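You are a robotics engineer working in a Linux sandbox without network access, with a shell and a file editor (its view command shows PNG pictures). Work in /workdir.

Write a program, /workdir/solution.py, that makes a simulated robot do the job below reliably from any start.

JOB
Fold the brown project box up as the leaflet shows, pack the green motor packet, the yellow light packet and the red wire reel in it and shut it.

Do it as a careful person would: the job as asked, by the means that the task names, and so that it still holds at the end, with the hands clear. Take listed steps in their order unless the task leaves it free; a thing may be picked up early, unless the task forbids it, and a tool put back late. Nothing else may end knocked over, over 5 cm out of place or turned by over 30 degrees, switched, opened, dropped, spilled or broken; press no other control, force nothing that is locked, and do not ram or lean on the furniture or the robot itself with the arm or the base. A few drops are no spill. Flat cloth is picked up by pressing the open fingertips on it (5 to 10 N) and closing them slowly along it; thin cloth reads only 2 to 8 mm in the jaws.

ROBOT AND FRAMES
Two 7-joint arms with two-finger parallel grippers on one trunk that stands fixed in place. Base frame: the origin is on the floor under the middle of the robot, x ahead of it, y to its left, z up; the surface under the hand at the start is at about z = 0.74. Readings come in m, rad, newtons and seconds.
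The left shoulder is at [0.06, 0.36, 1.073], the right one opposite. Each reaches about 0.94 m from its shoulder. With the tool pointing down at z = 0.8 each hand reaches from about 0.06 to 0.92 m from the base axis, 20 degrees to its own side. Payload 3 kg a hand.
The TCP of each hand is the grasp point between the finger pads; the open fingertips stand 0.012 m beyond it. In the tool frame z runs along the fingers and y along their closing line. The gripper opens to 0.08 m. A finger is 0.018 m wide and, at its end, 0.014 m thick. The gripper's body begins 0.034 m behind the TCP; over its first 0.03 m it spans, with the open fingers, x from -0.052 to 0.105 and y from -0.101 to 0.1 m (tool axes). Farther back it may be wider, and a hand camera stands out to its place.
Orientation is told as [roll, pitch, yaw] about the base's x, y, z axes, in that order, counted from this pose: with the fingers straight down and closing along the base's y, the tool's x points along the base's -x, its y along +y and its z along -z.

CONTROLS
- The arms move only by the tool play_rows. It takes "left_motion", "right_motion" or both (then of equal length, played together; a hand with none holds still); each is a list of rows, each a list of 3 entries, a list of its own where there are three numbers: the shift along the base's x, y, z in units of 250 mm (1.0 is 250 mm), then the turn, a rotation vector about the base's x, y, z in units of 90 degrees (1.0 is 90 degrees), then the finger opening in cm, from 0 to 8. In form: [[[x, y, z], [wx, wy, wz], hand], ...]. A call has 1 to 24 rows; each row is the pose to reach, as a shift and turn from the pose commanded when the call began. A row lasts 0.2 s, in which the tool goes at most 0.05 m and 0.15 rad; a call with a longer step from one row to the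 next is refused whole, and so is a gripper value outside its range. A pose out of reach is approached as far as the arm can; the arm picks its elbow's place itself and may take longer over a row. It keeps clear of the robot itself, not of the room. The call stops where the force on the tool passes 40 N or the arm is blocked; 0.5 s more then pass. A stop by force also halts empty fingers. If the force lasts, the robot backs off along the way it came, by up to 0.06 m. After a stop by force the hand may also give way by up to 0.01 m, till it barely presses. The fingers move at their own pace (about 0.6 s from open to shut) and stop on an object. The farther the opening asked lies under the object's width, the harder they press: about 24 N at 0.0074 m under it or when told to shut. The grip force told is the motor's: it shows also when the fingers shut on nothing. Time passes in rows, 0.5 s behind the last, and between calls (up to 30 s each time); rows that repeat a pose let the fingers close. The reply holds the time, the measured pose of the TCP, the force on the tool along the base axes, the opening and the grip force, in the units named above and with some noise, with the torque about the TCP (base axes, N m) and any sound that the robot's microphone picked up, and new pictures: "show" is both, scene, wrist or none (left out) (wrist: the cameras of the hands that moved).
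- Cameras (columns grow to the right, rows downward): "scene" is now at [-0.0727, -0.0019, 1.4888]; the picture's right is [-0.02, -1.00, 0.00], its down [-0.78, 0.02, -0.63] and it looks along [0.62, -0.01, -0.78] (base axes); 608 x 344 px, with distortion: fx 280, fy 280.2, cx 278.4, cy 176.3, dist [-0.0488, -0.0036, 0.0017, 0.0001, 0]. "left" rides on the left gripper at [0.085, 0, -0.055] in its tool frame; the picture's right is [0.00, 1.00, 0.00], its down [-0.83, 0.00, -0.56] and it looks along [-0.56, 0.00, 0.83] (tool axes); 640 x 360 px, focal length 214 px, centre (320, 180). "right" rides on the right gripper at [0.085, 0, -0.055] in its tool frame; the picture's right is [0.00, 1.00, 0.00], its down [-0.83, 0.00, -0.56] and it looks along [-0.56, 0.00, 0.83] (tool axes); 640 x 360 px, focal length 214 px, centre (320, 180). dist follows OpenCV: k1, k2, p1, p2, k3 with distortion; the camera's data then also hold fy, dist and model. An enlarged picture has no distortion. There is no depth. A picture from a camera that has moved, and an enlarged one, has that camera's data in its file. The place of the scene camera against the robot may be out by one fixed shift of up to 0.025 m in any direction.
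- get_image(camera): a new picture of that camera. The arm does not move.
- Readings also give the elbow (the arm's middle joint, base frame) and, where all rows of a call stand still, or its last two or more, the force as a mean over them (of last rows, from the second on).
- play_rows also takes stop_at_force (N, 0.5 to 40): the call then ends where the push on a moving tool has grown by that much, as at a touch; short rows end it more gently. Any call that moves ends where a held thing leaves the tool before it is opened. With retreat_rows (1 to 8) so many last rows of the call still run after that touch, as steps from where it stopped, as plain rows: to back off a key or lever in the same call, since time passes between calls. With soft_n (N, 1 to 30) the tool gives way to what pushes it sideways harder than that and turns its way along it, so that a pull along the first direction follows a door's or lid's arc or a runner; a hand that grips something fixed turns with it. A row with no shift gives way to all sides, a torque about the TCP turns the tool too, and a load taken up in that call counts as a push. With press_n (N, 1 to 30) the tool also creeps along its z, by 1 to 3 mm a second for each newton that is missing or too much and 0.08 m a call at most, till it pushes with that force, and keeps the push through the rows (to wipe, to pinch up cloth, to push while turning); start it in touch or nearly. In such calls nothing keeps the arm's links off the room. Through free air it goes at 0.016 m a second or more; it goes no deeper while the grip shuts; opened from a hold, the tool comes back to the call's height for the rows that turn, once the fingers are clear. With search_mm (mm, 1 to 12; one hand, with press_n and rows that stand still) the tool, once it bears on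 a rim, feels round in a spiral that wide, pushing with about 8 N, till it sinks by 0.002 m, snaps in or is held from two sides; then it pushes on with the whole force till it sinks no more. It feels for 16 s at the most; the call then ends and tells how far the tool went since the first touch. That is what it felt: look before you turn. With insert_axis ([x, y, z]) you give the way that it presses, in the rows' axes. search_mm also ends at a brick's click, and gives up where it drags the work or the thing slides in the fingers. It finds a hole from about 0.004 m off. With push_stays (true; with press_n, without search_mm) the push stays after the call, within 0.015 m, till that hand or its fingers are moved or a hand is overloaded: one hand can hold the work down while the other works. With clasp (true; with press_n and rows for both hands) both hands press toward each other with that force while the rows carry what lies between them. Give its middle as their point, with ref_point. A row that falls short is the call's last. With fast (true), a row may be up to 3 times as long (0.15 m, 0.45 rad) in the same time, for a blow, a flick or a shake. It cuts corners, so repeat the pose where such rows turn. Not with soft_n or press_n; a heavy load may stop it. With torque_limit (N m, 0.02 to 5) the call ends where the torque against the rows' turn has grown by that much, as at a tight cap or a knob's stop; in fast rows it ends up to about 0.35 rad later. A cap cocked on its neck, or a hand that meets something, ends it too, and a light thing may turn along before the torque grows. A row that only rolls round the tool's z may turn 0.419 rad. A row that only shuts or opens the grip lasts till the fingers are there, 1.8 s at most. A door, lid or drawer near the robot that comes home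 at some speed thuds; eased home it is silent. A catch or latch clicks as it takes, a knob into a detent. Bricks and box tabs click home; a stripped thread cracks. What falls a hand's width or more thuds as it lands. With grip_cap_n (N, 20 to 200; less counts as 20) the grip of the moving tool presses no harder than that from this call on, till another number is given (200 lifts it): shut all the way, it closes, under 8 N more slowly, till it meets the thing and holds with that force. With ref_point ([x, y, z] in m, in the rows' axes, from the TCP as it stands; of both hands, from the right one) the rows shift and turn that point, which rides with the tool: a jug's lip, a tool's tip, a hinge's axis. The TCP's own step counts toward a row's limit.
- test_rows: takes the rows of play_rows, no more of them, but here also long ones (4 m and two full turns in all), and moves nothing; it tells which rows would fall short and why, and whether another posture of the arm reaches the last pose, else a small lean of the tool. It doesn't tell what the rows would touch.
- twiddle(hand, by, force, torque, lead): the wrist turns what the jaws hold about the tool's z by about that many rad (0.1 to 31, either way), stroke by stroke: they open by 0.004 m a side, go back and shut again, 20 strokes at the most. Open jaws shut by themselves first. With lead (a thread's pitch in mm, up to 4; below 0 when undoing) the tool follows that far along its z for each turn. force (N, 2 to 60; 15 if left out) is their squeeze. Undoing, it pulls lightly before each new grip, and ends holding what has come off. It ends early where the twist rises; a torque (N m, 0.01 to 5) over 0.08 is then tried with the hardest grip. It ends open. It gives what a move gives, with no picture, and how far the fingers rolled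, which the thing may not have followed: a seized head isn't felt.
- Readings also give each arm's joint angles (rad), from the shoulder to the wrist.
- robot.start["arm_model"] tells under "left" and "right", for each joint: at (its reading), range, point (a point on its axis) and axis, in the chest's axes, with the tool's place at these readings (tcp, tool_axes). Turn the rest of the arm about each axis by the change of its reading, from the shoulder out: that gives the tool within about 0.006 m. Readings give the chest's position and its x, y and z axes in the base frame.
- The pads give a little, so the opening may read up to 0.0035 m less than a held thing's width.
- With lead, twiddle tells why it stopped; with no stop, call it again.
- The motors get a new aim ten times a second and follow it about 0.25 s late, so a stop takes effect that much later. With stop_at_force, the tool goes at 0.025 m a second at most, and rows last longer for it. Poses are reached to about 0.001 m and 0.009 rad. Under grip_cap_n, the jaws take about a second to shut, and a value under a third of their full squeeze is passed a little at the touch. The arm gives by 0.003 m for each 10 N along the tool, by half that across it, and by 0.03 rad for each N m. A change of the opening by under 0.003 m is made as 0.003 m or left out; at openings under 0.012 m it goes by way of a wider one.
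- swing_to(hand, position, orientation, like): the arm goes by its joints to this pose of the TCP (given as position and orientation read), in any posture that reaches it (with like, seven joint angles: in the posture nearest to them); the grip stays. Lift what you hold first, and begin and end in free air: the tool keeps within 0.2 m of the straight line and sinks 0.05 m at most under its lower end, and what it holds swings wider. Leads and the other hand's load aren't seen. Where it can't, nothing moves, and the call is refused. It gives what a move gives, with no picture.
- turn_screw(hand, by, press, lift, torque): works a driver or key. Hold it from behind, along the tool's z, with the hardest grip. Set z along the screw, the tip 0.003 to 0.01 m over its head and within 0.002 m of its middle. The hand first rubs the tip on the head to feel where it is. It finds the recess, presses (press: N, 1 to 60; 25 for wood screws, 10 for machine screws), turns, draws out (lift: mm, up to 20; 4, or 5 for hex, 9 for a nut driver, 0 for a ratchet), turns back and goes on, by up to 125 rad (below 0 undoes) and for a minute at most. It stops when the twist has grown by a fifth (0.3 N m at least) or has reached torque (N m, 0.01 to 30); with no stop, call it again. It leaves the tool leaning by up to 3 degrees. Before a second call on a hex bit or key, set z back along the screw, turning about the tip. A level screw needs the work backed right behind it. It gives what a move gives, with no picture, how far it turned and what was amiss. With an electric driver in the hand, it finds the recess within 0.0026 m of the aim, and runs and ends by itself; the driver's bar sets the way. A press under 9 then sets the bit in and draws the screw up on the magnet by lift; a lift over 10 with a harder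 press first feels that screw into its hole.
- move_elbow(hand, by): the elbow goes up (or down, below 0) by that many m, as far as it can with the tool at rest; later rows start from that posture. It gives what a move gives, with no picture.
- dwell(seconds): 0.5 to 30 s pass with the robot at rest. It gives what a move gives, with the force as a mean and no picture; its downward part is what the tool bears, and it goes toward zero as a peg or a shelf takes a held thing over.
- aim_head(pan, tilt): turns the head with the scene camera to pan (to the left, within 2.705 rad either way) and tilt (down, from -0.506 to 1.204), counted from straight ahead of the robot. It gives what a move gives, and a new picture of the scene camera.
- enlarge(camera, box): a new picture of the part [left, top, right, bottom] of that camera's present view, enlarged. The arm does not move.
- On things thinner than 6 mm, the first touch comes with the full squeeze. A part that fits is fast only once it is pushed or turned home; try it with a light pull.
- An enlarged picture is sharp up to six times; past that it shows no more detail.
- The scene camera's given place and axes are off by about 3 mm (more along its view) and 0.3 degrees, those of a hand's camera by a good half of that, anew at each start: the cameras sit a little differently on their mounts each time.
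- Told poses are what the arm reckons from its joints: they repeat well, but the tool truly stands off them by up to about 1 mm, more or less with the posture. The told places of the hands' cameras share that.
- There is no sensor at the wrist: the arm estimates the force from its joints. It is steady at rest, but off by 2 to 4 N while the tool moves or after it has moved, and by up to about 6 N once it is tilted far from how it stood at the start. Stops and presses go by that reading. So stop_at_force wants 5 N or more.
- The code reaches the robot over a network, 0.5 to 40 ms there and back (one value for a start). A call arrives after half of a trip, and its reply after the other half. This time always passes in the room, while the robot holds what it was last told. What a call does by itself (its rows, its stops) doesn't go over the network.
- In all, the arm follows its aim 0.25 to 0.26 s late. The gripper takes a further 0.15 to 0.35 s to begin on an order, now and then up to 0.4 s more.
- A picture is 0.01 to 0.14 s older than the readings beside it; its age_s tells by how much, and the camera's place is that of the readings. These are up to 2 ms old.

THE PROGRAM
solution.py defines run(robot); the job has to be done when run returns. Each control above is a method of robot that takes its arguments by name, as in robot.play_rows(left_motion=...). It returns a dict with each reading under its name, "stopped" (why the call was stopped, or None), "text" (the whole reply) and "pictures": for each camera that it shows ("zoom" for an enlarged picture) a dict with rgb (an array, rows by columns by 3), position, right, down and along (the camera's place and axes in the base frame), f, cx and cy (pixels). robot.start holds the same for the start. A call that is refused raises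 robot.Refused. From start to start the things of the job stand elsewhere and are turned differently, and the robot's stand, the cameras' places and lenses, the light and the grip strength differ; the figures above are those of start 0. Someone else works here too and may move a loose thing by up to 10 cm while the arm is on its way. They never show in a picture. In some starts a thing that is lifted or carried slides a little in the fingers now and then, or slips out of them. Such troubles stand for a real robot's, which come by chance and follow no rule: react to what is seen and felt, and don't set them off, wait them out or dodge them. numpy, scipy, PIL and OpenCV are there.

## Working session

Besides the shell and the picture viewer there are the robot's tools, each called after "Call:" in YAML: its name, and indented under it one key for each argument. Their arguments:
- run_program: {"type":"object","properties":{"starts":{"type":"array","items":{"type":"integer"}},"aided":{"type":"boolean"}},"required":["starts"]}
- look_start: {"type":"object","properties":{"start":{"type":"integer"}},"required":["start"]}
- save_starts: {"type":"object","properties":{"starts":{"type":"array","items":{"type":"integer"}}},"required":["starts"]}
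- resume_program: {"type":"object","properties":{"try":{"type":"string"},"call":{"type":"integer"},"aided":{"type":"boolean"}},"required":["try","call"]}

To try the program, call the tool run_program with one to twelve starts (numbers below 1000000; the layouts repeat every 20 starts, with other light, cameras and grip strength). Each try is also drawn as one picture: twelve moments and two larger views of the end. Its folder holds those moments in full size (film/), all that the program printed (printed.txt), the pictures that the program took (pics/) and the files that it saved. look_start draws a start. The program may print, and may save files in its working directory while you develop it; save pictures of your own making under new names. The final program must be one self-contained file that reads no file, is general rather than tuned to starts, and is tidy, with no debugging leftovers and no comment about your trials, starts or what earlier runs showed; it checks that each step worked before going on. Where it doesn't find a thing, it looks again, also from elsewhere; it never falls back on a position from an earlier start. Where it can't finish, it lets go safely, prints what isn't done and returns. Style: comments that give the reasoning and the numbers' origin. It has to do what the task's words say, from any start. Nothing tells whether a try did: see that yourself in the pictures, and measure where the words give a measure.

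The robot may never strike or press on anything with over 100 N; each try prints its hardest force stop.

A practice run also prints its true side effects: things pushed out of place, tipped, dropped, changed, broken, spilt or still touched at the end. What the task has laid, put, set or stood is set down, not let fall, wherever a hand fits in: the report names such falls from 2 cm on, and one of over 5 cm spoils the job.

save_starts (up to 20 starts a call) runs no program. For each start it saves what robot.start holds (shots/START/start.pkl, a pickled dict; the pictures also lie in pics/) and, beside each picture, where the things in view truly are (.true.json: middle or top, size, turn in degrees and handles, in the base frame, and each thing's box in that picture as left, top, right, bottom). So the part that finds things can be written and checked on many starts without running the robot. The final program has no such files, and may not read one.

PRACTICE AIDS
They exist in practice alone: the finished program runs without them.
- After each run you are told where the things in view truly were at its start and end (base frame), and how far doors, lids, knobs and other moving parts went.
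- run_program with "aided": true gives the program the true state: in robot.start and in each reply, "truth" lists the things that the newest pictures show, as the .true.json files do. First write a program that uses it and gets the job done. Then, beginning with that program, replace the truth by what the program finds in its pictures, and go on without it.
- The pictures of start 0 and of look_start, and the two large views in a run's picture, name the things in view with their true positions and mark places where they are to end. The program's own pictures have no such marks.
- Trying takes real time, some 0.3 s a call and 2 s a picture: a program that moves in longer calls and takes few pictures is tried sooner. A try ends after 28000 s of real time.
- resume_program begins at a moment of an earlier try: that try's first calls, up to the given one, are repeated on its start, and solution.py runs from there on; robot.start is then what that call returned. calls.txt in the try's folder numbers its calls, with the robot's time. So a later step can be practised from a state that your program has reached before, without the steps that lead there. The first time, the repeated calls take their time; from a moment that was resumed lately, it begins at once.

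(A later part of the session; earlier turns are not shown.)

Call:
run_program:
  starts: [0,1,5,3,4,6]
  aided: true

```text
start 0: the program ran to its end; ended at 732 s after 385 calls; force stops 0; side effects: none; picture: runs/077_start0/film.png
truly, at the start (base frame, m): brown project box middle [0.541, 0.001, 0.741], turned -74.0 degrees; green motor packet middle [0.624, 0.235, 0.75], turned -130.0 degrees; brown project box inside top [0.542, 0.002, 0.743], turned -74.0 degrees; yellow light packet middle [0.434, 0.17, 0.749], turned 28.0 degrees; red wire reel middle [0.583, -0.242, 0.75], turned 102.0 degrees; brown project box right back ear middle [0.646, -0.083, 0.741], turned to 0.0 degrees (shut 90.0, open 0.0); brown project box right side middle [0.571, -0.105, 0.741], turned to 0.0 degrees (shut 90.0, open 0.0); deck spacer middle [0.586, 0.52, 0.766], turned 90.0 degrees; brass thumb nut middle [0.526, 0.52, 0.754], turned 90.0 degrees; brown project box right lid wing middle [0.716, -0.052, 0.741], turned to 0.0 degrees (shut 90.0, open 0.0); brown project box left back ear middle [0.585, 0.129, 0.741], turned to 0.0 degrees (shut 90.0, open 0.0); brown project box right front ear middle [0.494, -0.127, 0.741], turned to -0.0 degrees (shut 90.0, open 0.0); rover battery middle [0.466, 0.527, 0.755], turned -90.0 degrees; brown project box left lid wing middle [0.661, 0.14, 0.741], turned to 0.0 degrees (shut 90.0, open 0.0); brown project box left side middle [0.51, 0.108, 0.741], turned to 0.0 degrees (shut 90.0, open 0.0); deck spacer middle [0.586, 0.57, 0.766], turned 90.0 degrees
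truly, at the end (base frame, m): brown project box middle [0.535, -0.05, 0.741], turned 2.0 degrees; green motor packet middle [0.573, -0.062, 0.753], turned -89.0 degrees; yellow light packet middle [0.499, -0.064, 0.752], turned -88.0 degrees; red wire reel middle [0.535, -0.017, 0.753], turned 59.0 degrees; rover battery middle [0.466, 0.527, 0.755], turned -90.0 degrees; brass thumb nut middle [0.526, 0.52, 0.754], turned 90.0 degrees; deck spacer middle [0.586, 0.52, 0.766], turned 90.0 degrees; brass thumb nut middle [0.526, 0.57, 0.754], turned 90.0 degrees; rover battery middle [0.466, 0.595, 0.755], turned -90.0 degrees; rover parts board middle [0.521, 0.595, 0.752], turned -90.0 degrees; brown project box wall top middle [0.537, -0.103, 0.784], turned to 94.0 degrees (shut 90.0, open 0.0); brown project box left front ear middle [0.476, -0.105, 0.763], turned to 89.6 degrees (shut 90.0, open 0.0); brown project box front wall middle [0.537, -0.106, 0.763], turned to 89.3 degrees (shut 90.0, open 0.0); brown project box inner wall middle [0.537, -0.099, 0.763], turned to 85.0 degrees (shut 90.0, open 0.0); brown project box lid flap middle [0.537, -0.095, 0.767], turned to 86.2 degrees (shut 90.0, open 0.0); rover deck middle [0.706, 0.606, 0.763], turned 0.0 degrees
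truly, parts that move: brown project box right back ear turns from 90 (shut) to 0 (open) degrees: 0 at the start, -27.8 to 156.2 on the way, 89.3 at the end; brown project box right side turns from 90 (shut) to 0 (open) degrees: 0 at the start, 0 to 148.2 on the way, 90.6 at the end; brown project box right lid wing turns from 90 (shut) to 0 (open) degrees: 0 at the start, -0.3 to 156.3 on the way, 92.2 at the end; brown project box left back ear turns from 90 (shut) to 0 (open) degrees: 0 at the start, -33.1 to 155.1 on the way, 89.3 at the end; brown project box right front ear turns from 90 (shut) to 0 (open) degrees: -0 at the start, -27.8 to 154.6 on the way, 89.6 at the end; brown project box left lid wing turns from 90 (shut) to 0 (open) degrees: 0 at the start, -0.3 to 156.7 on the way, 92.5 at the end; brown project box left side turns from 90 (shut) to 0 (open) degrees: 0 at the start, -0.1 to 149.6 on the way, 90.7 at the end; brown project box left front ear turns from 90 (shut) to 0 (open) degrees: -0 at the start, -32.6 to 159.5 on the way, 89.6 at the end
While trying to clear the table round the blank: the hand lost what it held.

start 1: the program ran to its end; ended at 361 s after 188 calls; force stops 3, the hardest at 51 N; side effects: none; picture: runs/077_start1/film.png
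truly, at the start (base frame, m): brown project box middle [0.623, 0.042, 0.741], turned 93.0 degrees; green motor packet middle [0.709, 0.279, 0.75], turned -125.0 degrees; brown project box inside top [0.621, 0.042, 0.743], turned 93.0 degrees; yellow light packet middle [0.505, 0.265, 0.749], turned 68.0 degrees; red wire reel middle [0.423, -0.247, 0.75], turned 168.0 degrees; brown project box left back ear middle [0.552, -0.072, 0.741], turned to 0.0 degrees (shut 90.0, open 0.0); brown project box left side middle [0.63, -0.068, 0.741], turned to 0.0 degrees (shut 90.0, open 0.0); brown project box left lid wing middle [0.475, -0.067, 0.741], turned to 0.0 degrees (shut 90.0, open 0.0); brown project box left front ear middle [0.71, -0.063, 0.741], turned to -0.0 degrees (shut 90.0, open 0.0); deck spacer middle [0.586, 0.52, 0.766], turned 90.0 degrees; brass thumb nut middle [0.526, 0.52, 0.754], turned 90.0 degrees; brown project box right back ear middle [0.539, 0.148, 0.741], turned to 0.0 degrees (shut 90.0, open 0.0); brown project box back wall middle [0.545, 0.038, 0.741], turned to -0.0 degrees (shut 90.0, open 0.0); brown project box right side middle [0.616, 0.153, 0.741], turned to 0.0 degrees (shut 90.0, open 0.0); brown project box lid middle [0.472, 0.033, 0.741], turned to -0.0 degrees (shut 90.0, open 0.0); rover battery middle [0.466, 0.527, 0.755], turned -90.0 degrees
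truly, at the end (base frame, m): brown project box middle [0.529, -0.056, 0.741], turned 5.0 degrees; green motor packet middle [0.709, 0.279, 0.75], turned -125.0 degrees; brown project box inside top [0.529, -0.054, 0.743], turned 5.0 degrees; yellow light packet middle [0.502, 0.309, 0.749], turned 136.0 degrees; red wire reel middle [0.423, -0.247, 0.75], turned 168.0 degrees; rover battery middle [0.466, 0.527, 0.755], turned -90.0 degrees; brass thumb nut middle [0.526, 0.52, 0.754], turned 90.0 degrees; deck spacer middle [0.586, 0.52, 0.766], turned 90.0 degrees; brass thumb nut middle [0.526, 0.57, 0.754], turned 90.0 degrees; rover battery middle [0.466, 0.595, 0.755], turned -90.0 degrees; rover parts board middle [0.521, 0.595, 0.752], turned -90.0 degrees; brown project box wall top middle [0.536, -0.142, 0.775], turned to 53.9 degrees (shut 90.0, open 0.0); brown project box lid flap middle [0.51, 0.163, 0.742], turned to 0.6 degrees (shut 90.0, open 0.0); brown project box inner wall middle [0.535, -0.125, 0.793], turned to 40.1 degrees (shut 90.0, open 0.0); brown project box left front ear middle [0.472, -0.115, 0.763], turned to 89.2 degrees (shut 90.0, open 0.0); brown project box front wall middle [0.535, -0.128, 0.757], turned to 45.1 degrees (shut 90.0, open 0.0)
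truly, parts that move: brown project box left back ear turns from 90 (shut) to 0 (open) degrees: 0 at the start, -33.4 to 1.4 on the way, -14.2 at the end; brown project box left side turns from 90 (shut) to 0 (open) degrees: 0 at the start, -0.5 to 149.6 on the way, 89.1 at the end; brown project box left lid wing turns from 90 (shut) to 0 (open) degrees: 0 at the start, 0 to 0.3 on the way, 0.3 at the end; brown project box left front ear turns from 90 (shut) to 0 (open) degrees: -0 at the start, -32.8 to 158.2 on the way, 89.2 at the end; brown project box right back ear turns from 90 (shut) to 0 (open) degrees: 0 at the start, -28.1 to 0.5 on the way, -11.9 at the end; brown project box back wall turns from 90 (shut) to 0 (open) degrees: -0 at the start, -9.7 to 0.5 on the way, 0 at the end; brown project box right side turns from 90 (shut) to 0 (open) degrees: 0 at the start, 0 to 148.3 on the way, 88.4 at the end; brown project box lid turns from 90 (shut) to 0 (open) degrees: -0 at the start, -6.1 to 0.8 on the way, 0.1 at the end
Not yet able to lock the front wall.
Not yet able to lock the front wall.
While trying to lock the front wall: stopped in row 5 (right hand): the force on the tool passed its limit at 40 N (the readings are from after the stop); the commanded pose is now the measured one.
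While trying to lock the front wall: stopped in row 5 (right hand): the force on the tool passed its limit at 44 N (the readings are from after the stop); the commanded pose is now the measured one.
While trying to lock the front wall: stopped in row 5 (right hand): the force on the tool passed its limit at 51 N (the readings are from after the stop); the commanded pose is now the measured one.
Not done: lock the front wall; fold the near back ear; fold the far back ear; bring the things round to the front; raise the back wall; fold the near wing; fold the far wing; fold the flap; pack the green motor packet; pack the yellow light packet; pack the red wire reel; see that all is packed; shut the box.

start 5: the program ran to its end; ended at 920 s after 534 calls; force stops 0; side effects: none; picture: runs/077_start5/film.png
truly, at the start (base frame, m): brown project box middle [0.471, -0.004, 0.741], turned 55.0 degrees; green motor packet middle [0.495, 0.273, 0.75], turned 129.0 degrees; brown project box inside top [0.469, -0.003, 0.743], turned 55.0 degrees; yellow light packet middle [0.59, 0.26, 0.749], turned 142.0 degrees; red wire reel middle [0.337, -0.161, 0.75], turned -162.0 degrees; brown project box inner wall middle [0.575, -0.078, 0.741], turned to -0.0 degrees (shut 90.0, open 0.0); brown project box wall top middle [0.555, -0.064, 0.741], turned to -0.0 degrees (shut 90.0, open 0.0); brown project box front wall middle [0.534, -0.05, 0.741], turned to -0.0 degrees (shut 90.0, open 0.0); brown project box left front ear middle [0.472, -0.141, 0.741], turned to -0.0 degrees (shut 90.0, open 0.0); brown project box right front ear middle [0.6, 0.039, 0.741], turned to -0.0 degrees (shut 90.0, open 0.0); box leaflet middle [0.815, 0.159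, 0.873], turned -87.0 degrees; brown project box left side middle [0.407, -0.095, 0.741], turned to 0.0 degrees (shut 90.0, open 0.0); brown project box right back ear middle [0.471, 0.131, 0.741], turned to 0.0 degrees (shut 90.0, open 0.0); brown project box right side middle [0.535, 0.086, 0.741], turned to 0.0 degrees (shut 90.0, open 0.0); brown project box right lid wing middle [0.403, 0.166, 0.741], turned to 0.0 degrees (shut 90.0, open 0.0); deck spacer middle [0.486, 0.62, 0.766], turned 90.0 degrees
truly, at the end (base frame, m): brown project box middle [0.476, -0.084, 0.741], turned 11.0 degrees; green motor packet middle [0.514, -0.087, 0.753], turned 102.0 degrees; brown project box inside top [0.475, -0.082, 0.743], turned 11.0 degrees; yellow light packet middle [0.44, -0.1, 0.752], turned 101.0 degrees; deck spacer middle [0.486, 0.62, 0.766], turned 90.0 degrees; brass thumb nut middle [0.426, 0.62, 0.754], turned 90.0 degrees; brown project box wall top middle [0.486, -0.136, 0.784], turned to 94.9 degrees (shut 90.0, open 0.0); rover battery middle [0.366, 0.627, 0.755], turned -90.0 degrees; brown project box left front ear middle [0.425, -0.148, 0.762], turned to 89.6 degrees (shut 90.0, open 0.0); brown project box front wall middle [0.486, -0.139, 0.763], turned to 89.4 degrees (shut 90.0, open 0.0); brown project box inner wall middle [0.485, -0.132, 0.763], turned to 84.1 degrees (shut 90.0, open 0.0); deck spacer middle [0.486, 0.67, 0.766], turned 90.0 degrees; brown project box lid flap middle [0.484, -0.128, 0.767], turned to 86.2 degrees (shut 90.0, open 0.0); brass thumb nut middle [0.426, 0.67, 0.754], turned 90.0 degrees; brown project box left side middle [0.389, -0.1, 0.763], turned to 91.4 degrees (shut 90.0, open 0.0); brown project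 box left lid wing middle [0.392, -0.095, 0.769], turned to 92.9 degrees (shut 90.0, open 0.0)
truly, parts that move: brown project box inner wall turns from 90 (shut) to 0 (open) degrees: -0 at the start, -0.5 to 107 on the way, 84.1 at the end; brown project box wall top turns from 90 (shut) to 0 (open) degrees: -0 at the start, -0.8 to 97.7 on the way, 94.9 at the end; brown project box front wall turns from 90 (shut) to 0 (open) degrees: -0 at the start, -0 to 90.8 on the way, 89.4 at the end; brown project box left front ear turns from 90 (shut) to 0 (open) degrees: -0 at the start, -29.6 to 164.2 on the way, 89.6 at the end; brown project box right front ear turns from 90 (shut) to 0 (open) degrees: -0 at the start, -32 to 155.8 on the way, 89.6 at the end; brown project box left side turns from 90 (shut) to 0 (open) degrees: 0 at the start, -0.3 to 148.8 on the way, 91.4 at the end; brown project box right back ear turns from 90 (shut) to 0 (open) degrees: 0 at the start, -32.6 to 155 on the way, 89.3 at the end; brown project box right side turns from 90 (shut) to 0 (open) degrees: 0 at the start, 0 to 149.5 on the way, 90 at the end
While trying to fold the near wing: the left hand fell short of its aim.
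While trying to fold the near wing: the left hand fell short of its aim.
While trying to fold the near wing: the left hand fell short of its aim.
While trying to fold the near wing: the left hand fell short of its aim.

start 3: the program ran to its end; ended at 689 s after 362 calls; force stops 0; side effects: none; picture: runs/077_start3/film.png
truly, at the start (base frame, m): brown project box middle [0.536, -0.039, 0.741], turned -95.0 degrees; green motor packet middle [0.608, 0.209, 0.75], turned -26.0 degrees; brown project box inside top [0.538, -0.039, 0.743], turned -95.0 degrees; yellow light packet middle [0.445, 0.165, 0.749], turned -19.0 degrees; red wire reel middle [0.444, -0.286, 0.75], turned 11.0 degrees; brown project box right side middle [0.527, -0.149, 0.741], turned to 0.0 degrees (shut 90.0, open 0.0); brown project box right front ear middle [0.447, -0.142, 0.741], turned to -0.0 degrees (shut 90.0, open 0.0); brown project box right back ear middle [0.604, -0.155, 0.741], turned to 0.0 degrees (shut 90.0, open 0.0); deck spacer middle [0.536, 0.42, 0.766], turned 90.0 degrees; brass thumb nut middle [0.476, 0.42, 0.754], turned 90.0 degrees; brown project box right lid wing middle [0.681, -0.151, 0.741], turned to 0.0 degrees (shut 90.0, open 0.0); rover battery middle [0.416, 0.427, 0.755], turned -90.0 degrees; brown project box left front ear middle [0.465, 0.078, 0.741], turned to -0.0 degrees (shut 90.0, open 0.0); brown project box front wall middle [0.458, -0.033, 0.741], turned to -0.0 degrees (shut 90.0, open 0.0); brown project box left side middle [0.545, 0.071, 0.741], turned to 0.0 degrees (shut 90.0, open 0.0); deck spacer middle [0.536, 0.47, 0.766], turned 90.0 degrees
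truly, at the end (base frame, m): brown project box middle [0.505, -0.08, 0.741], turned 1.0 degrees; green motor packet middle [0.544, -0.089, 0.753], turned -90.0 degrees; yellow light packet middle [0.469, -0.089, 0.752], turned -88.0 degrees; red wire reel middle [0.505, -0.052, 0.753], turned 18.0 degrees; brass thumb nut middle [0.476, 0.42, 0.754], turned 90.0 degrees; rover battery middle [0.416, 0.427, 0.755], turned -90.0 degrees; deck spacer middle [0.536, 0.42, 0.766], turned 90.0 degrees; brass thumb nut middle [0.476, 0.47, 0.754], turned 90.0 degrees; deck spacer middle [0.536, 0.47, 0.766], turned 90.0 degrees; rover battery middle [0.416, 0.495, 0.755], turned -90.0 degrees; rover parts board middle [0.471, 0.495, 0.752], turned -90.0 degrees; rover deck middle [0.656, 0.506, 0.763], turned 0.0 degrees; deck rest middle [0.656, 0.505, 0.748], turned -90.0 degrees; brown project box wall top middle [0.506, -0.133, 0.784], turned to 94.9 degrees (shut 90.0, open 0.0); brown project box left front ear middle [0.444, -0.135, 0.762], turned to 89.6 degrees (shut 90.0, open 0.0); brown project box front wall middle [0.506, -0.137, 0.763], turned to 89.3 degrees (shut 90.0, open 0.0)
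truly, parts that move: brown project box right side turns from 90 (shut) to 0 (open) degrees: 0 at the start, 0 to 147.7 on the way, 89.8 at the end; brown project box right front ear turns from 90 (shut) to 0 (open) degrees: -0 at the start, -27.2 to 155.8 on the way, 89.5 at the end; brown project box right back ear turns from 90 (shut) to 0 (open) degrees: 0 at the start, -27.6 to 157.5 on the way, 89.3 at the end; brown project box right lid wing turns from 90 (shut) to 0 (open) degrees: 0 at the start, -0.4 to 154.3 on the way, 91.1 at the end; brown project box left front ear turns from 90 (shut) to 0 (open) degrees: -0 at the start, -36.5 to 155.7 on the way, 89.6 at the end; brown project box front wall turns from 90 (shut) to 0 (open) degrees: -0 at the start, -0 to 90.9 on the way, 89.3 at the end; brown project box left side turns from 90 (shut) to 0 (open) degrees: 0 at the start, 0 to 150.5 on the way, 91.5 at the end; brown project box left back ear turns from 90 (shut) to 0 (open) degrees: 0 at the start, -37.1 to 155.6 on the way, 89.4 at the end

start 4: the program ran to its end; ended at 627 s after 326 calls; force stops 0; side effects: none; picture: runs/077_start4/film.png
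truly, at the start (base frame, m): brown project box middle [0.632, 0.072, 0.741], turned -119.0 degrees; green motor packet middle [0.736, 0.318, 0.75], turned 122.0 degrees; brown project box inside top [0.633, 0.071, 0.743], turned -119.0 degrees; yellow light packet middle [0.544, 0.291, 0.749], turned -5.0 degrees; red wire reel middle [0.579, -0.118, 0.75], turned 26.0 degrees; brown project box right side middle [0.579, -0.025, 0.741], turned to 0.0 degrees (shut 90.0, open 0.0); brown project box right front ear middle [0.508, 0.014, 0.741], turned to -0.0 degrees (shut 90.0, open 0.0); brown project box right back ear middle [0.647, -0.062, 0.741], turned to 0.0 degrees (shut 90.0, open 0.0); brown project box right lid wing middle [0.719, -0.089, 0.741], turned to 0.0 degrees (shut 90.0, open 0.0); brown project box front wall middle [0.563, 0.11, 0.741], turned to -0.0 degrees (shut 90.0, open 0.0); brown project box back wall middle [0.7, 0.035, 0.741], turned to -0.0 degrees (shut 90.0, open 0.0); brown project box wall top middle [0.541, 0.121, 0.741], turned to -0.0 degrees (shut 90.0, open 0.0); brown project box inner wall middle [0.52, 0.133, 0.741], turned to 0.0 degrees (shut 90.0, open 0.0); brass thumb nut middle [0.576, 0.62, 0.754], turned 90.0 degrees; rover battery middle [0.516, 0.627, 0.755], turned -90.0 degrees; deck spacer middle [0.636, 0.62, 0.766], turned 90.0 degrees
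truly, at the end (base frame, m): brown project box middle [0.593, -0.052, 0.741], turned -1.0 degrees; green motor packet middle [0.604, -0.156, 0.75], turned 90.0 degrees; brown project box inside top [0.593, -0.05, 0.743], turned -1.0 degrees; yellow light packet middle [0.517, -0.176, 0.749], turned -90.0 degrees; red wire reel middle [0.575, -0.269, 0.75], turned -19.0 degrees; rover battery middle [0.516, 0.627, 0.755], turned -90.0 degrees; brass thumb nut middle [0.576, 0.62, 0.754], turned 90.0 degrees; brown project box lid flap middle [0.596, 0.089, 0.88], turned to 1.2 degrees (shut 90.0, open 0.0); brass thumb nut middle [0.576, 0.67, 0.754], turned 90.0 degrees; brown project box left front ear middle [0.53, -0.104, 0.762], turned to 89.6 degrees (shut 90.0, open 0.0); rover battery middle [0.516, 0.695, 0.755], turned -90.0 degrees; brown project box wall top middle [0.592, -0.105, 0.784], turned to 94.6 degrees (shut 90.0, open 0.0); brown project box left lid wing middle [0.512, 0.047, 0.828], turned to 95.3 degrees (shut 90.0, open 0.0); brown project box front wall middle [0.592, -0.109, 0.763], turned to 89.4 degrees (shut 90.0, open 0.0); brown project box inner wall middle [0.592, -0.102, 0.763], turned to 84.4 degrees (shut 90.0, open 0.0); rover parts board middle [0.571, 0.695, 0.752], turned -90.0 degrees
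truly, parts that move: brown project box right side turns from 90 (shut) to 0 (open) degrees: 0 at the start, 0 to 147.6 on the way, 89.8 at the end; brown project box right front ear turns from 90 (shut) to 0 (open) degrees: -0 at the start, -26.7 to 155.3 on the way, 89.5 at the end; brown project box right back ear turns from 90 (shut) to 0 (open) degrees: 0 at the start, -27.1 to 156.6 on the way, 90.9 at the end; brown project box right lid wing turns from 90 (shut) to 0 (open) degrees: 0 at the start, -0.3 to 101.1 on the way, 56.9 at the end; brown project box front wall turns from 90 (shut) to 0 (open) degrees: -0 at the start, -0 to 90.9 on the way, 89.4 at the end; brown project box back wall turns from 90 (shut) to 0 (open) degrees: -0 at the start, -0.2 to 90.6 on the way, 47.1 at the end; brown project box wall top turns from 90 (shut) to 0 (open) degrees: -0 at the start, -0.8 to 97.8 on the way, 94.6 at the end; brown project box inner wall turns from 90 (shut) to 0 (open) degrees: 0 at the start, -0.5 to 107.2 on the way, 84.4 at the end
While trying to fold the far wing: the left hand fell short of its aim.
While trying to fold the far wing: the left hand fell short of its aim.
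While trying to fold the far wing: the left hand fell short of its aim.
While trying to fold the far wing: the left hand fell short of its aim.
While trying to fold the far wing: the left hand fell short of its aim.
Not done: fold the far wing; fold the flap; pack the green motor packet; pack the yellow light packet; pack the red wire reel; see that all is packed; shut the box.

start 6: the program ran to its end; ended at 491 s after 309 calls; force stops 0; side effects: none; picture: runs/077_start6/film.png
truly, at the start (base frame, m): brown project box middle [0.409, -0.048, 0.741], turned -77.0 degrees; green motor packet middle [0.38, 0.144, 0.75], turned 142.0 degrees; brown project box inside top [0.41, -0.048, 0.743], turned -77.0 degrees; yellow light packet middle [0.569, 0.176, 0.749], turned 58.0 degrees; red wire reel middle [0.586, -0.206, 0.75], turned 71.0 degrees; brown project box right back ear middle [0.509, -0.138, 0.741], turned to 0.0 degrees (shut 90.0, open 0.0); brown project box right lid wing middle [0.581, -0.111, 0.741], turned to 0.0 degrees (shut 90.0, open 0.0); brown project box left lid wing middle [0.536, 0.084, 0.741], turned to 0.0 degrees (shut 90.0, open 0.0); brown project box left back ear middle [0.46, 0.077, 0.741], turned to 0.0 degrees (shut 90.0, open 0.0); brown project box right side middle [0.433, -0.156, 0.741], turned to 0.0 degrees (shut 90.0, open 0.0); brown project box left side middle [0.384, 0.06, 0.741], turned to 0.0 degrees (shut 90.0, open 0.0); box leaflet middle [0.839, -0.12, 0.873], turned -104.0 degrees; brown project box lid middle [0.556, -0.014, 0.741], turned to -0.0 degrees (shut 90.0, open 0.0); brown project box back wall middle [0.485, -0.031, 0.741], turned to -0.0 degrees (shut 90.0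, open 0.0); brown project box right front ear middle [0.355, -0.174, 0.741], turned to -0.0 degrees (shut 90.0, open 0.0); deck spacer middle [0.486, 0.52, 0.766], turned 90.0 degrees
truly, at the end (base frame, m): brown project box middle [0.498, -0.036, 0.742], turned 1.0 degrees; green motor packet middle [0.537, -0.155, 0.75], turned 91.0 degrees; brown project box inside top [0.498, -0.034, 0.743], turned 1.0 degrees; yellow light packet middle [0.612, 0.26, 0.749], turned 133.0 degrees; red wire reel middle [0.606, -0.277, 0.75], turned 68.0 degrees; deck spacer middle [0.486, 0.52, 0.766], turned 90.0 degrees; brass thumb nut middle [0.426, 0.52, 0.754], turned 90.0 degrees; rover battery middle [0.366, 0.527, 0.755], turned -90.0 degrees; deck spacer middle [0.486, 0.57, 0.766], turned 90.0 degrees; brass thumb nut middle [0.426, 0.57, 0.754], turned 90.0 degrees; rover parts board middle [0.421, 0.595, 0.752], turned -90.0 degrees; rover battery middle [0.366, 0.595, 0.755], turned -90.0 degrees; brown project box lid flap middle [0.497, 0.184, 0.742], turned to 0.0 degrees (shut 90.0, open 0.0); rover deck middle [0.606, 0.606, 0.763], turned 0.0 degrees; brown project box wall top middle [0.499, -0.089, 0.784], turned to 92.8 degrees (shut 90.0, open 0.0); brown project box left lid wing middle [0.397, 0.117, 0.742], turned to 0.4 degrees (shut 90.0, open 0.0)
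truly, parts that move: brown project box right back ear turns from 90 (shut) to 0 (open) degrees: 0 at the start, -27.8 to 155.1 on the way, 90.1 at the end; brown project box right lid wing turns from 90 (shut) to 0 (open) degrees: 0 at the start, 0 to 0.4 on the way, 0.4 at the end; brown project box left lid wing turns from 90 (shut) to 0 (open) degrees: 0 at the start, 0 to 0.4 on the way, 0.4 at the end; brown project box left back ear turns from 90 (shut) to 0 (open) degrees: 0 at the start, -29.3 to 154.6 on the way, 89.8 at the end; brown project box right side turns from 90 (shut) to 0 (open) degrees: 0 at the start, 0 to 148.2 on the way, 91.8 at the end; brown project box left side turns from 90 (shut) to 0 (open) degrees: 0 at the start, -0.4 to 148.6 on the way, 90 at the end; brown project box lid turns from 90 (shut) to 0 (open) degrees: -0 at the start, -0 to 0.6 on the way, 0.1 at the end; brown project box back wall turns from 90 (shut) to 0 (open) degrees: -0 at the start, -0.3 to 1.1 on the way, -0.1 at the end
While trying to clear the table round the blank: the fingers missed the red wire reel.
While trying to bring the things round to the front: the thing has slid in the fingers.
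While trying to bring the things round to the front: the thing has slid in the fingers.
While trying to bring the things round to the front: the thing has slid in the fingers.
While trying to bring the things round to the front: the thing has slid in the fingers.
While trying to bring the things round to the front: the thing has slid in the fingers.
Not done: bring the things round to the front; raise the back wall; fold the near wing; fold the far wing; fold the flap; pack the green motor packet; pack the yellow light packet; pack the red wire reel; see that all is packed; shut the box.
```

```bash
cd /workdir; W=200 dev/lg 077 1 "== raise the front wall" "40 N" | sed 's/nBE[-0-9]* //; s/fBE[-0-9]* //; s/ l\[.*//' | head -75
```

```text
#98 t178 == raise the front wall
#99 t180     l -1,101,18 o80 F1,0,1 r -17,-248,100 o80 F-1,2,-1 nS89 nFE93 fS88 fFE90
#100 t182     l 3,19,19 o80 F1,1,2 r -17,-248,100 o80 F1,2,0 nS89 nFE93 fS88 fFE90
#101 t182 look box 533,-43 y0.0 e[ 0.3 -2.9] 0.0 sh0.68 mis831  | 
#102 t185     l 0,19,5 o80 F-6,5,20 r -17,-248,101 o80 F1,2,0 nS89 nFE93 fS88 fFE90
#103 t185 look box 533,-43 y0.0 e[ 0.3 -2.9] 0.0 sh0.68 mis868  | 
#104 t190     l 1,19,5 o80 F-5,4,20 r 1,-169,15 o0 F0,1,-1 nS89 nFE93 fS88 fFE90
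#105 t192     l 0,19,5 o80 F-4,4,20 r 0,-159,1 o0 F0,-11,1 nS89 nFE93 fS88 fFE90
#105 t192 edge felt 0.0 l 0,19,5 o80 F-4,4,20 r 0,-159,1 o0 F0,-11,1
#106 t195     l 0,19,5 o80 F-4,5,20 r 0,-141,51 o0 F1,-7,2 FW24 WT13 IW11 nS89 nFE93 fS88 fFE90
#107 t199     l 0,19,5 o80 F-4,5,20 r 0,-141,51 o0 F1,-7,2 FW24 WT13 IW11 nS89 nFE93 fS88 fFE90
#108 t201     l 0,19,5 o80 F-3,4,20 r -1,-169,8 o0 F1,-2,-1 FW7 nS89 nFE93 fS88 fFE90
#109 t204     l 1,19,5 o80 F-4,5,21 r 1,-72,56 o0 F3,-1,-1 FW86 WT4 IW4 nS89 nFE93 fS88 fFE90
#110 t211     l 1,19,5 o80 F-3,5,20 r 0,-71,56 o0 F3,-2,-1 FW86 WT4 IW3 nS89 nFE93 fS88 fFE90
#111 t212     l 1,19,5 o80 F-2,4,19 r 0,-153,50 o0 F1,1,1 FW48 nS89 nFE93 fS88 fFE90
#112 t216     l 1,19,5 o80 F-3,4,20 r -20,-249,100 o80 F1,1,-1 FW48 nS89 nFE93 fS88 fFE90
#113 t216 look box 534,-41 y0.1 e[ 0.2 -1.4] 0.1 sh0.65 mis841 FW=43/48 | FW48 nS89 nFE93 fS88 fFE90 fBE-12
#113 t216 == lock the front wall
#114 t218     l -1,19,17 o80 F1,-1,1 r -20,-249,99 o80 F1,1,-1 FW48 nS89 nFE93 fS88 fFE90
#115 t220     l 0,73,22 o80 F0,0,3 r -20,-249,100 o80 F-2,1,0 FW48 nS89 nFE93 fS88 fFE90
#116 t220 look box 534,-41 y0.1 e[-0.  -1.4] 0.1 sh0.63 mis737  | 
#117 t223     l 0,73,7 o80 F-4,3,22 r -20,-249,100 o80 F-1,1,0 FW48 nS89 nFE93 fS88 fFE90
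#118 t223 look box 534,-41 y0.1 e[ 0.5 -1.5] 0.1 sh0.63 mis847  | 
#119 t227     l 0,73,7 o80 F-3,3,22 r 1,-169,31 o40 F1,0,-1 FW48 nS89 nFE93 fS88 fFE90
#120 t229     l 0,73,7 o80 F-4,2,22 r 1,-63,55 o40 F1,-6,1 FW91 WT38 IW13 nS89 nFE96 fS87 fFE95
#121 t230     l 0,73,7 o80 F-3,3,22 r 1,-45,28 o40 F-1,2,6 FW91 WT98 IW12 nS91 nFE94 fS91 fFE94
#122 t232     l -1,174,31 o80 F1,-1,1 r 1,-44,28 o40 F-1,0,5 FW91 WT98 IW12 nS91 nFE94 fS91 fFE93
#123 t237     l -1,179,31 o80 F2,0,1 r 1,-54,13 o9 F0,1,-1 FW90 WT70 IW110 nS91 nFE90 fS90 fFE90
#124 t240     l -1,180,31 o80 F1,0,1 r 1,-53,6 o9 F1,-2,4 FW90 WT71 IW110 nS91 nFE90 fS90 fFE90
#125 t244     l -2,177,31 o80 F2,1,2 r 0,-51,60 o0 F0,-1,0 FW90 WT70 IW108 nS91 nFE90 fS90 fFE90
#126 t246     l -2,177,31 o80 F2,0,2 r 1,-51,48 o0 F-8,-5,24 FW90 WT70 IW108 nS90 nFE90 fS90 fFE90
#127 t247     l -2,177,31 o80 F2,1,2 r 0,-50,62 o0 F1,0,0 FW90 WT70 IW108 nS90 nFE90 fS89 fFE90
#128 t251     l -2,177,31 o80 F1,1,3 r -20,-243,99 o80 F0,1,0 FW90 WT70 IW108 nS89 nFE90 fS89 fFE90
#129 t251 look box 535,-45 y-0.0 e[-0.1 -0.9] -0.0 sh0.76 mis253 FW=90/90 | FW90 WT70 IW108 nS89 nFE90 fS89 fFE90 fBE-12
#129 t251 PRINT Not yet able to lock the front wall.
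#130 t254     l -1,74,21 o80 F2,0,3 r -20,-244,99 o80 F0,0,0 FW90 WT70 IW108 nS89 nFE90 fS89 fFE90
#131 t254 look box 535,-45 y-0.0 e[-0.1 -0.9] -0.0 sh0.69 mis675  | 
#132 t256     l 1,74,7 o80 F-1,2,22 r -20,-244,100 o80 F0,0,0 FW90 WT70 IW108 nS89 nFE90 fS89 fFE90
#133 t256 look box 535,-45 y-0.0 e[-0.1 -0.9] -0.0 sh0.70 mis798  | 
#134 t260     l 1,74,7 o80 F-2,2,23 r 0,-169,32 o40 F0,0,2 FW90 WT70 IW107 nS89 nFE90 fS89 fFE90
#135 t262     l 1,74,7 o80 F-1,2,22 r 0,-62,54 o40 F1,-1,0 FW90 WT70 IW107 nS89 nFE90 fS89 fFE90
#136 t264     l 1,74,7 o80 F-1,2,22 r 0,-46,26 o40 F1,0,0 FW90 WT70 IW106 nS89 nFE90 fS89 fFE90
#137 t266     l 1,174,31 o80 F0,0,2 r 1,-45,26 o40 F1,0,0 FW78 WT56 IW71 nS89 nFE89 fS89 fFE89
#138 t269 STOP row 13 (right hand): the held thing left the tool; the commanded pose is now the measured one l 1,175,31 o80 F0,1,2 r 1,-53,12 o12 F-2,1,-2
#138 t269     l 1,175,31 o80 F0,1,2 r 1,-53,12 o12 F-2,1,-2 FW90 WT67 IW110 nS90 nFE90 fS90 fFE90
#139 t270     l 1,179,31 o80 F0,1,2 r 1,-54,14 o9 F1,-1,-1 FW90 WT69 IW111 nS90 nFE90 fS90 fFE90
#140 t274     l 1,179,31 o80 F1,1,2 r 0,-54,5 o9 F0,-1,1 FW90 WT69 IW111 nS90 nFE90 fS90 fFE90
#141 t278 MOVED brown project box [0.534, -0.05, 0.743] [0.534, -0.045, 0.796]
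#141 t278     l 1,175,31 o80 F1,2,3 r 1,-53,60 o9 F0,0,-1 FW90 WT70 IW110 BW-9 Li-6 nS90 nFE90 fS90 fFE90
#142 t281 MOVED brown project box [0.534, -0.045, 0.796] [0.534, -0.044, 0.775]
#142 t281     l 1,173,31 o80 F1,2,3 r 1,-54,39 o9 F-1,-1,2 FW90 WT70 IW110 BW-3 Li-2 nS90 nFE90 fS90 fFE90
#143 t282 MOVED brown project box [0.534, -0.044, 0.775] [0.534, -0.045, 0.798]
#143 t282     l 1,174,31 o80 F0,2,3 r 1,-53,63 o9 F1,-3,-1 FW90 WT70 IW110 BW-10 Li-6 nS90 nFE90 fS90 fFE90
#144 t286 MOVED brown project box [0.534, -0.045, 0.798] [0.527, -0.07, 0.741]
#144 t286     l 25,198,31 o80 F1,2,2 r -31,-219,100 o80 F-2,1,0 FW52 WT51 IW65 nS90 nFE89 fS90 fFE90
#145 t288     l 25,198,31 o80 F0,1,1 r 44,-335,241 o80 F1,2,0 FW52 WT51 IW65 nS89 nFE89 fS88 fFE88
#150 t294     l 25,198,31 o80 F1,1,2 r -31,-219,100 o80 F3,1,0 FW52 WT51 IW65 nS89 nFE89 fS88 fFE88
#151 t294 look box 527,-60 y4.5 e[0.5 9.8] -0.5 sh0.51 mis1079 FW=18/52 | FW52 WT51 IW65 nS89 nFE89 fS88 fFE88 fBE-12
#151 t294 PRINT Not yet able to lock the front wall.
#152 t297     l 1,84,21 o80 F0,1,3 r -32,-219,100 o80 F0,1,-2 FW52 WT51 IW65 nS89 nFE89 fS88 fFE88
#153 t297 look box 527,-60 y4.5 e[0.6 9.6] -0.5 sh0.49 mis1530  | 
#154 t299     l 1,84,7 o80 F-4,3,23 r -33,-219,100 o80 F0,1,-1 FW52 WT51 IW65 nS89 nFE89 fS88 fFE88
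#155 t299 look box 527,-61 y4.4 e[0.  9.5] -0.6 sh0.50 mis1484  | 
#156 t303     l 1,84,7 o80 F-4,4,24 r -3,-159,32 o40 F2,0,1 FW52 WT51 IW65 nS89 nFE89 fS88 fFE88
#157 t305     l 1,84,7 o80 F-4,3,23 r 0,-51,55 o40 F0,-1,3 FW52 WT52 IW65 nS89 nFE89 fS88 fFE88
#158 t306 STOP row 5 (right hand): passed its limit at 40 N (the readings are from after the l 0,78,7 o80 F1,2,5 r 0,-46,54 o40 F-1,-3,4
```

```bash
cd /workdir; W=200 dev/lg 077 6 "== bring the things" "NEVER" | grep -v "^#[0-9]* t[0-9]*    " | head -50; echo; W=200 dev/lg 077 6 "== clear the table" "== turn" | grep -v "^#[0-9]* t[0-9]*    " | head -40
```

```text
#179 t333 == bring the things round to the front l[-67,18,69,150,-37,28,-55] e180,446,1364 r[-42,55,55,136,-52,11,-41] e317,-502,1217
#181 t335 find green f1101 428,314 y133 h20 e[1.5 0.9] -3 z10 t0
#182 t335 find green f1101 429,314 y133 h20 e[1.6 1.1] -3 z10 t0
#185 t340 find green f214 428,312 y135 h20 e[ 1.2 -0.6] -1 z10 t0
#190 t345 find green f214 428,312 y135 h20 e[ 1.5 -1.1] -1 z10 t0
#190 t345 seat [-0.1  0.2] hang 3.6
#192 t348 find green f214 534,65 y92 h20 e[ 0.3 -1.4] -0 z59 t0
#192 t348 seat [-0.2 -0.1] hang 4.1
#198 t358 find yellow f1226 608,257 y131 h18 e[-0.3 -0.3] -4 z9 t0
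#199 t358 find yellow f1226 608,257 y131 h18 e[-0.3 -0.3] -4 z9 t0
#202 t362 find yellow f214 609,257 y134 h18 e[ 0.6 -0.3] -1 z9 t0
#207 t367 find yellow f214 609,256 y133 h18 e[ 1.1 -0.8] -2 z9 t0
#207 t367 seat [-0.5  0.2] hang 3.9
#209 t370 find yellow f214 460,56 y91 h18 e[-0.6 -9.4] -0 z59 t0
#209 t370 seat [-8.2  0. ] hang 3.5
#209 t370 ! bring the things round to the front: the thing has slid in the fingers.
#219 t384 look box 498,-36 y0.4 e[0.4 0.3] -0.6 sh0.92 mis0  | 
#220 t384 find green f1156 536,-155 y88 h20 e[-1.2 -0.2] -3 z10 t0
#221 t384 find yellow f1226 608,257 y130 h18 e[ 0.2 -0.2] -4 z9 t0
#222 t384 find yellow f1226 608,257 y130 h18 e[ 0.3 -0.2] -4 z9 t0
#225 t390 find yellow f214 609,257 y134 h18 e[ 1.2 -0.5] 0 z9 t0
#230 t394 find yellow f214 610,257 y133 h18 e[ 0.8 -1.1] -1 z9 t0
#230 t394 seat [-0.5  0.2] hang 3.7
#232 t396 find yellow f214 457,67 y53 h36 e[-3.9  2.4] -38 z58 t0
#232 t396 seat [ 2.8 -3.8] hang 4.0
#232 t396 ! bring the things round to the front: the thing has slid in the fingers.
#242 t410 look box 498,-36 y0.4 e[0.4 0.3] -0.6 sh0.93 mis0  | 
#243 t410 find green f1156 536,-155 y87 h20 e[-1.4 -0.1] -4 z10 t0
#244 t410 find yellow f1235 609,258 y130 h18 e[ 0.2 -0.5] -4 z9 t0
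#245 t410 find yellow f1235 609,257 y130 h18 e[ 0.2 -0.5] -4 z9 t0
#248 t415 find yellow f214 610,257 y134 h18 e[ 1.1 -0.6] -0 z9 t0
#253 t420 find yellow f214 611,258 y133 h18 e[ 0.6 -1.4] -1 z9 t0
#253 t420 seat [0.1 0.2] hang 4.1
#255 t423 find yellow f214 461,59 y90 h18 e[-0.4 -6.6] -1 z58 t0
#255 t423 seat [-5.1 -0.4] hang 4.0
#255 t423 ! bring the things round to the front: the thing has slid in the fingers.
#265 t437 look box 498,-36 y0.4 e[0.5 0.3] -0.6 sh0.94 mis0  | 
#266 t437 find green f1156 536,-155 y87 h20 e[-1.3 -0.2] -4 z10 t0
#267 t437 find yellow f1235 610,259 y130 h18 e[ 0.1 -0.4] -4 z9 t0
#268 t437 find yellow f1226 610,259 y130 h18 e[ 0.1 -0.3] -4 z9 t0
#271 t442 find yellow f214 611,259 y134 h18 e[ 0.8 -0.3] -0 z9 t0
#276 t446 find yellow f214 611,259 y133 h18 e[ 0.1 -1.2] -1 z9 t0
#276 t446 seat [0.3 0.2] hang 4.4
#278 t449 find yellow f214 461,60 y90 h18 e[-0.6 -5.9] -1 z58 t0
#278 t449 seat [-4.3 -0. ] hang 4.0
#278 t449 ! bring the things round to the front: the thing has slid in the fingers.
#280 t456 STOP row 10 (left hand): changed by as much as was asked  l 119,292,4 o34 F-1,0,1 r -54,-363,230 o80 F-1,0,2
#288 t464 look box 498,-36 y0.4 e[0.4 0.3] -0.6 sh0.93 mis0  | 
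#289 t464 find green f1156 536,-155 y88 h20 e[-1.3 -0.1] -3 z10 t0
#290 t464 find yellow f1226 611,259 y130 h18 e[-0.1 -0.2] -4 z9 t0

#21 t22 == clear the table round the blank l[19,-21,-25,154,-12,47,-87] e27,408,1394 r[13,-21,-20,154,-10,46,-89] e29,-396,1396
#22 t22 find green f1068 381,145 y141 h20 e[0.9 0.6] -1 z10 t0
#23 t22 find green f1068 381,144 y141 h20 e[1.1 0.3] -1 z10 t0
#26 t27 find green f214 381,143 y142 h20 e[ 0.7 -0.8] -0 z10 t0
#32 t36 STOP row 7 (left hand): changed by as much as was asked  l -346,100,4 o37 F-1,0,1 r 352,-39,230 o80 F-1,1,1
#35 t39 find yellow f1204 569,176 y55 h18 e[0.2 0.1] -3 z9 t0
#36 t39 find yellow f1207 569,176 y54 h18 e[0.  0.2] -4 z9 t0
#39 t44 find yellow f214 569,175 y58 h18 e[ 0.2 -0.9] 0 z9 t0
#45 t54 STOP row 7 (left hand): changed by as much as was asked  l -251,262,4 o34 F-1,0,0 r 352,-39,230 o80 F-1,0,3
#48 t56 find red f1183 583,-205 y-0 h20 e[-3.1  1.5] -71 z10 t0
#49 t56 find red f1183 586,-206 y0 h20 e[0.1 0.1] -71 z10 t0
#52 t62 find red f214 584,-205 y1 h20 e[-2.3  0.5] -70 z10 t0
#53 t63 MOVED red wire reel [0.586, -0.206, 0.75] [0.601, -0.26, 0.75]
#56 t67 ! clear the table round the blank: the fingers missed the red wire reel.
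#62 t73 look box 407,-48 y-77.2 e[-0.4 -1.8] -0.2 sh0.94 mis0  | 
#63 t73 find green f1095 429,314 y132 h20 e[1.5 1.1] -4 z10 t0
#64 t73 find yellow f1226 608,257 y131 h18 e[-0.  -0.2] -4 z9 t0
#65 t73 find red f1183 602,-276 y-1 h20 e[-3.6  0.9] -69 z10 t0
#67 t75 find green f1101 429,314 y133 h20 e[1.6 1. ] -3 z10 t0
#68 t75 find yellow f1226 608,257 y131 h18 e[-0.2 -0.3] -4 z9 t0
#69 t75 find red f1183 602,-276 y20 h20 e[-3.6  0.6] -48 z10 t0
#69 t75 == turn the blank l[7,-20,-14,154,-6,46,-91] e29,383,1397 r[15,-21,-22,154,-10,46,-88] e28,-401,1395
```

```bash
cd /workdir; W=260 dev/lg 077 5 "== fold the near wing" "== fold the flap" | sed 's/nBE[0-9]* //; s/fBE[0-9]* //; s/ r\[.*//; s/WT.* BW/BW/' | head -48; grep -h "work" runs/07[67]_start*/log.txt | cut -c1-100
```

```text
#252 t449 == fold the near wing l[-82,28,82,154,-54,35,-43] e163,503,1348
#253 t452     l -20,335,100 o80 F-1,1,1 r 0,-43,50 o80 F1,-1,25 BW48 Li16 l[-82,28,82,154,-54,35,-42] e164,503,1348
#255 t456     l -140,201,125 o50 F1,3,0 r 0,-43,50 o80 F1,-1,25 BW48 Li16 l[-72,65,94,161,-78,68,-3] e225,607,1210
#256 t456 TEXT left hand out of reach, approached as far as the arm can: row 1 (row 1: the arm would meet the robot's body; short by 0.005 m and 0.105 rad)
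#256 t456     l -140,200,125 o50 F1,3,-1 r 0,-43,50 o80 F1,-1,25 BW48 Li16 l[-72,65,94,161,-78,68,-3] e225,606,1211
#256 t456 SHORT l -140,200,125 o50 F1,3,-1 r 0,-43,50 o80 F1,-1,25 lag ['-34,88,35'] l[-72,65,94,161,-78,68,-3] e225,606,1211
#256 t456 TEST every row is in reach
#257 t456 ! fold the near wing: the left hand fell short of its aim.
#258 t458     l -140,201,134 o62 F1,2,-2 r 0,-43,50 o80 F1,-1,25 BW48 Li16 l[-73,66,96,162,-76,69,-4] e221,608,1212
#259 t460     l -140,201,134 o62 F1,2,-2 r 0,-44,102 o80 F2,0,-1 BW48 Li16 l[-73,66,96,162,-76,69,-4] e221,608,1212
#260 t462     l -139,200,280 o62 F1,1,-1 r 0,-43,102 o80 F2,0,-2 BW48 Li16 l[-76,71,123,155,-54,86,-9] e195,620,1217
#262 t466     l -14,442,229 o80 F0,1,0 r -16,-358,222 o80 F3,0,1 BW48 Li16 l[-114,54,110,149,-54,69,-55] e32,610,1281
#263 t467     l -14,443,230 o80 F0,1,0 r -16,-358,222 o80 F3,0,1 BW48 Li16 l[-114,54,110,149,-54,69,-55] e32,610,1281
#264 t468     l -14,442,230 o80 F0,1,0 r -15,-358,230 o80 F3,1,-1 BW48 Li16 l[-114,54,110,149,-54,69,-55] e32,610,1281
#267 t468 look box 465,-41 y0.2 e[0.1 1.4] 0.2 sh0.90 mis0 Li=16/16 BW=49/48 nW=-2/0 | BW48 Li16 fBE90
#268 t473     l -14,442,230 o80 F0,0,0 r 0,-44,65 o80 F1,0,1 BW48 Li16 l[-114,54,110,149,-54,69,-55] e32,610,1281
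#269 t473 look box 465,-40 y0.2 e[0.1 1.6] 0.2 sh0.80 mis84  | 
#270 t475     l -15,442,230 o80 F0,1,0 r 0,-43,50 o80 F1,0,20 BW48 Li16 l[-114,54,110,149,-54,69,-55] e32,610,1281
#271 t475 look box 465,-40 y0.1 e[0.3 2.4] 0.1 sh0.78 mis134  | 
#272 t478     l -20,337,100 o80 F0,1,1 r 0,-43,50 o80 F1,0,20 BW48 Li16 l[-85,43,84,152,-68,47,-34] e162,574,1297
#274 t481     l -140,202,125 o50 F1,2,0 r 0,-43,50 o80 F0,0,20 BW48 Li16 l[-73,66,94,161,-78,68,-3] e224,607,1209
#275 t482 TEXT left hand out of reach, approached as far as the arm can: row 1 (row 1: the arm would meet the robot's body; short by 0.005 m and 0.122 rad)
#275 t482     l -140,203,125 o50 F1,2,0 r 0,-43,50 o80 F0,0,20 BW48 Li16 l[-73,66,94,161,-78,68,-3] e224,608,1209
#275 t482 SHORT l -140,203,125 o50 F1,2,0 r 0,-43,50 o80 F0,0,20 lag ['-34,89,35'] l[-73,66,94,161,-78,68,-3] e224,608,1209
#275 t482 TEST every row is in reach
#276 t482 ! fold the near wing: the left hand fell short of its aim.
#277 t484     l -140,202,135 o62 F0,1,-1 r 0,-43,50 o80 F0,0,20 BW48 Li16 l[-73,66,96,161,-76,69,-4] e220,609,1210
#278 t486     l -140,202,135 o62 F0,1,-1 r 0,-44,102 o80 F2,2,1 BW48 Li16 l[-73,66,96,161,-76,69,-4] e220,610,1210
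#279 t487     l -140,202,280 o62 F0,0,0 r 0,-44,102 o80 F2,1,1 BW48 Li16 l[-76,71,122,154,-53,86,-8] e194,621,1216
#281 t493     l -15,442,230 o80 F0,0,2 r -15,-359,223 o80 F3,2,0 BW48 Li16 l[-114,54,111,149,-54,69,-55] e31,611,1280
#282 t494     l -15,442,230 o80 F0,0,2 r -15,-359,223 o80 F3,2,0 BW48 Li16 l[-114,55,111,149,-54,69,-55] e31,611,1280
#283 t494     l -15,442,230 o80 F0,0,2 r -15,-358,230 o80 F3,1,-2 BW48 Li16 l[-114,54,111,149,-54,69,-55] e31,611,1280
#286 t494 look box 465,-41 y0.3 e[0.3 1.3] 0.3 sh0.92 mis0 Li=16/16 BW=49/48 nW=-2/0 | BW48 Li16 fBE90
#287 t499     l -15,442,230 o80 F-1,0,-1 r 0,-44,65 o80 F4,0,0 BW48 Li16 l[-114,54,111,149,-54,69,-55] e31,611,1280
#288 t499 look box 465,-41 y0.3 e[0.3 1.4] 0.3 sh0.81 mis63  | 
#289 t502     l -16,442,230 o80 F-1,0,-1 r 1,-44,50 o80 F1,0,21 BW48 Li16 l[-114,55,111,149,-54,69,-55] e31,611,1280
#290 t502 look box 465,-40 y0.2 e[0.2 1.7] 0.2 sh0.76 mis130  | 
#291 t504     l -20,336,100 o80 F0,1,1 r 1,-43,50 o80 F1,-1,21 BW48 Li16 l[-85,43,84,152,-68,47,-34] e163,574,1297
#293 t507     l -141,201,125 o50 F2,2,0 r 1,-44,50 o80 F0,0,22 BW48 Li16 l[-72,65,94,162,-78,68,-2] e224,606,1211
#294 t508 TEXT left hand out of reach, approached as far as the arm can: row 1 (row 1: the arm would meet the robot's body; short by 0.005 m and 0.122 rad)
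#294 t508     l -140,201,125 o50 F1,2,0 r 1,-43,50 o80 F1,0,21 BW48 Li16 l[-72,65,94,161,-78,68,-3] e225,606,1211
#294 t508 SHORT l -140,201,125 o50 F1,2,0 r 1,-43,50 o80 F1,0,21 lag ['-34,87,35'] l[-72,65,94,161,-78,68,-3] e225,606,1211
#294 t508 TEST every row is in reach
#295 t508 ! fold the near wing: the left hand fell short of its aim.
#296 t510     l -141,201,135 o62 F0,0,-2 r 1,-43,50 o80 F0,0,22 BW48 Li16 l[-73,66,97,161,-76,69,-3] e220,608,1212
#297 t511     l -140,201,135 o62 F0,0,-2 r 0,-44,102 o80 F2,0,-2 BW48 Li16 l[-73,66,97,161,-76,69,-3] e220,608,1212
#298 t513     l -140,201,280 o62 F0,1,1 r 0,-44,102 o80 F3,1,-1 BW48 Li16 l[-77,71,123,155,-53,85,-8] e193,621,1218
#300 t518     l -15,442,230 o80 F-1,0,1 r -16,-359,222 o80 F3,0,-1 BW48 Li16 l[-114,54,111,149,-54,69,-55] e32,610,1282
#21 t22 work 532,-40 edge 380.0 box 539,1 y-74.0 e[-0.4 -1.7] -0.0
#209 t382 work 532,-40 edge 380.0 box 536,-39 y0.9 e[ 0.6 -0.5] -0.1
#23 t22 work 532,-40 edge 380.0 box 623,41 y93.2 e[-1.   0.1] 0.2
#186 t342 work 532,-40 edge 380.0 box 535,-46 y-0.0 e[-0.4 -1.7] -0.0
#21 t23 work 468,-68 edge 284.0 box 458,9 y-110.2 e[-0.2 -0.4] -0.2
#238 t420 work 468,-68 edge 284.0 box 473,-69 y1.0 e[1.3 0.2] -0.0
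#22 t23 work 480,-44 edge 288.0 box 468,-51 y-107.0 e[-1.1 -0. ] -0.0
#201 t362 work 480,-44 edge 288.0 box 485,-42 y0.7 e[1.8 0.7] 0.7
#21 t22 work 460,-40 edge 284.0 box 471,-3 y54.7 e[0.5 0.2] -0.3
#258 t440 work 460,-40 edge 284.0 box 462,-39 y2.6 e[0.5 0.7] -0.4
#22 t22 work 500,-40 edge 284.0 box 419,15 y-104.4 e[-0.6 -1.5] -0.4
#200 t365 work 500,-40 edge 284.0 box 501,-38 y-0.1 e[0.1 1. ] -0.1
#21 t22 work 532,-40 edge 380.0 box 539,1 y-74.0 e[-0.2 -1.6] -0.0
#213 t385 work 532,-40 edge 380.0 box 537,-41 y1.4 e[ 0.  -0.3] 0.4
#23 t22 work 532,-40 edge 380.0 box 623,41 y93.2 e[-1.2 -0.1] 0.2
#21 t23 work 500,-60 edge 336.0 box 536,-39 y-94.6 e[0.3 0.5] 0.4
#196 t355 work 500,-60 edge 336.0 box 506,-63 y0.8 e[ 2.4 -0.6] -0.2
#21 t24 work 584,-40 edge 432.0 box 631,73 y-118.5 e[-0.3 -1.6] 0.5
#202 t374 work 584,-40 edge 432.0 box 591,-40 y1.8 e[1.1 0.8] -0.2
#21 t22 work 460,-40 edge 284.0 box 471,-4 y54.7 e[0.3 0.1] -0.3
#238 t411 work 460,-40 edge 284.0 box 465,-40 y-0.3 e[0.  0.9] -0.3
#21 t22 work 496,-36 edge 284.0 box 407,-48 y-77.2 e[-0.5 -1.9] -0.2
```

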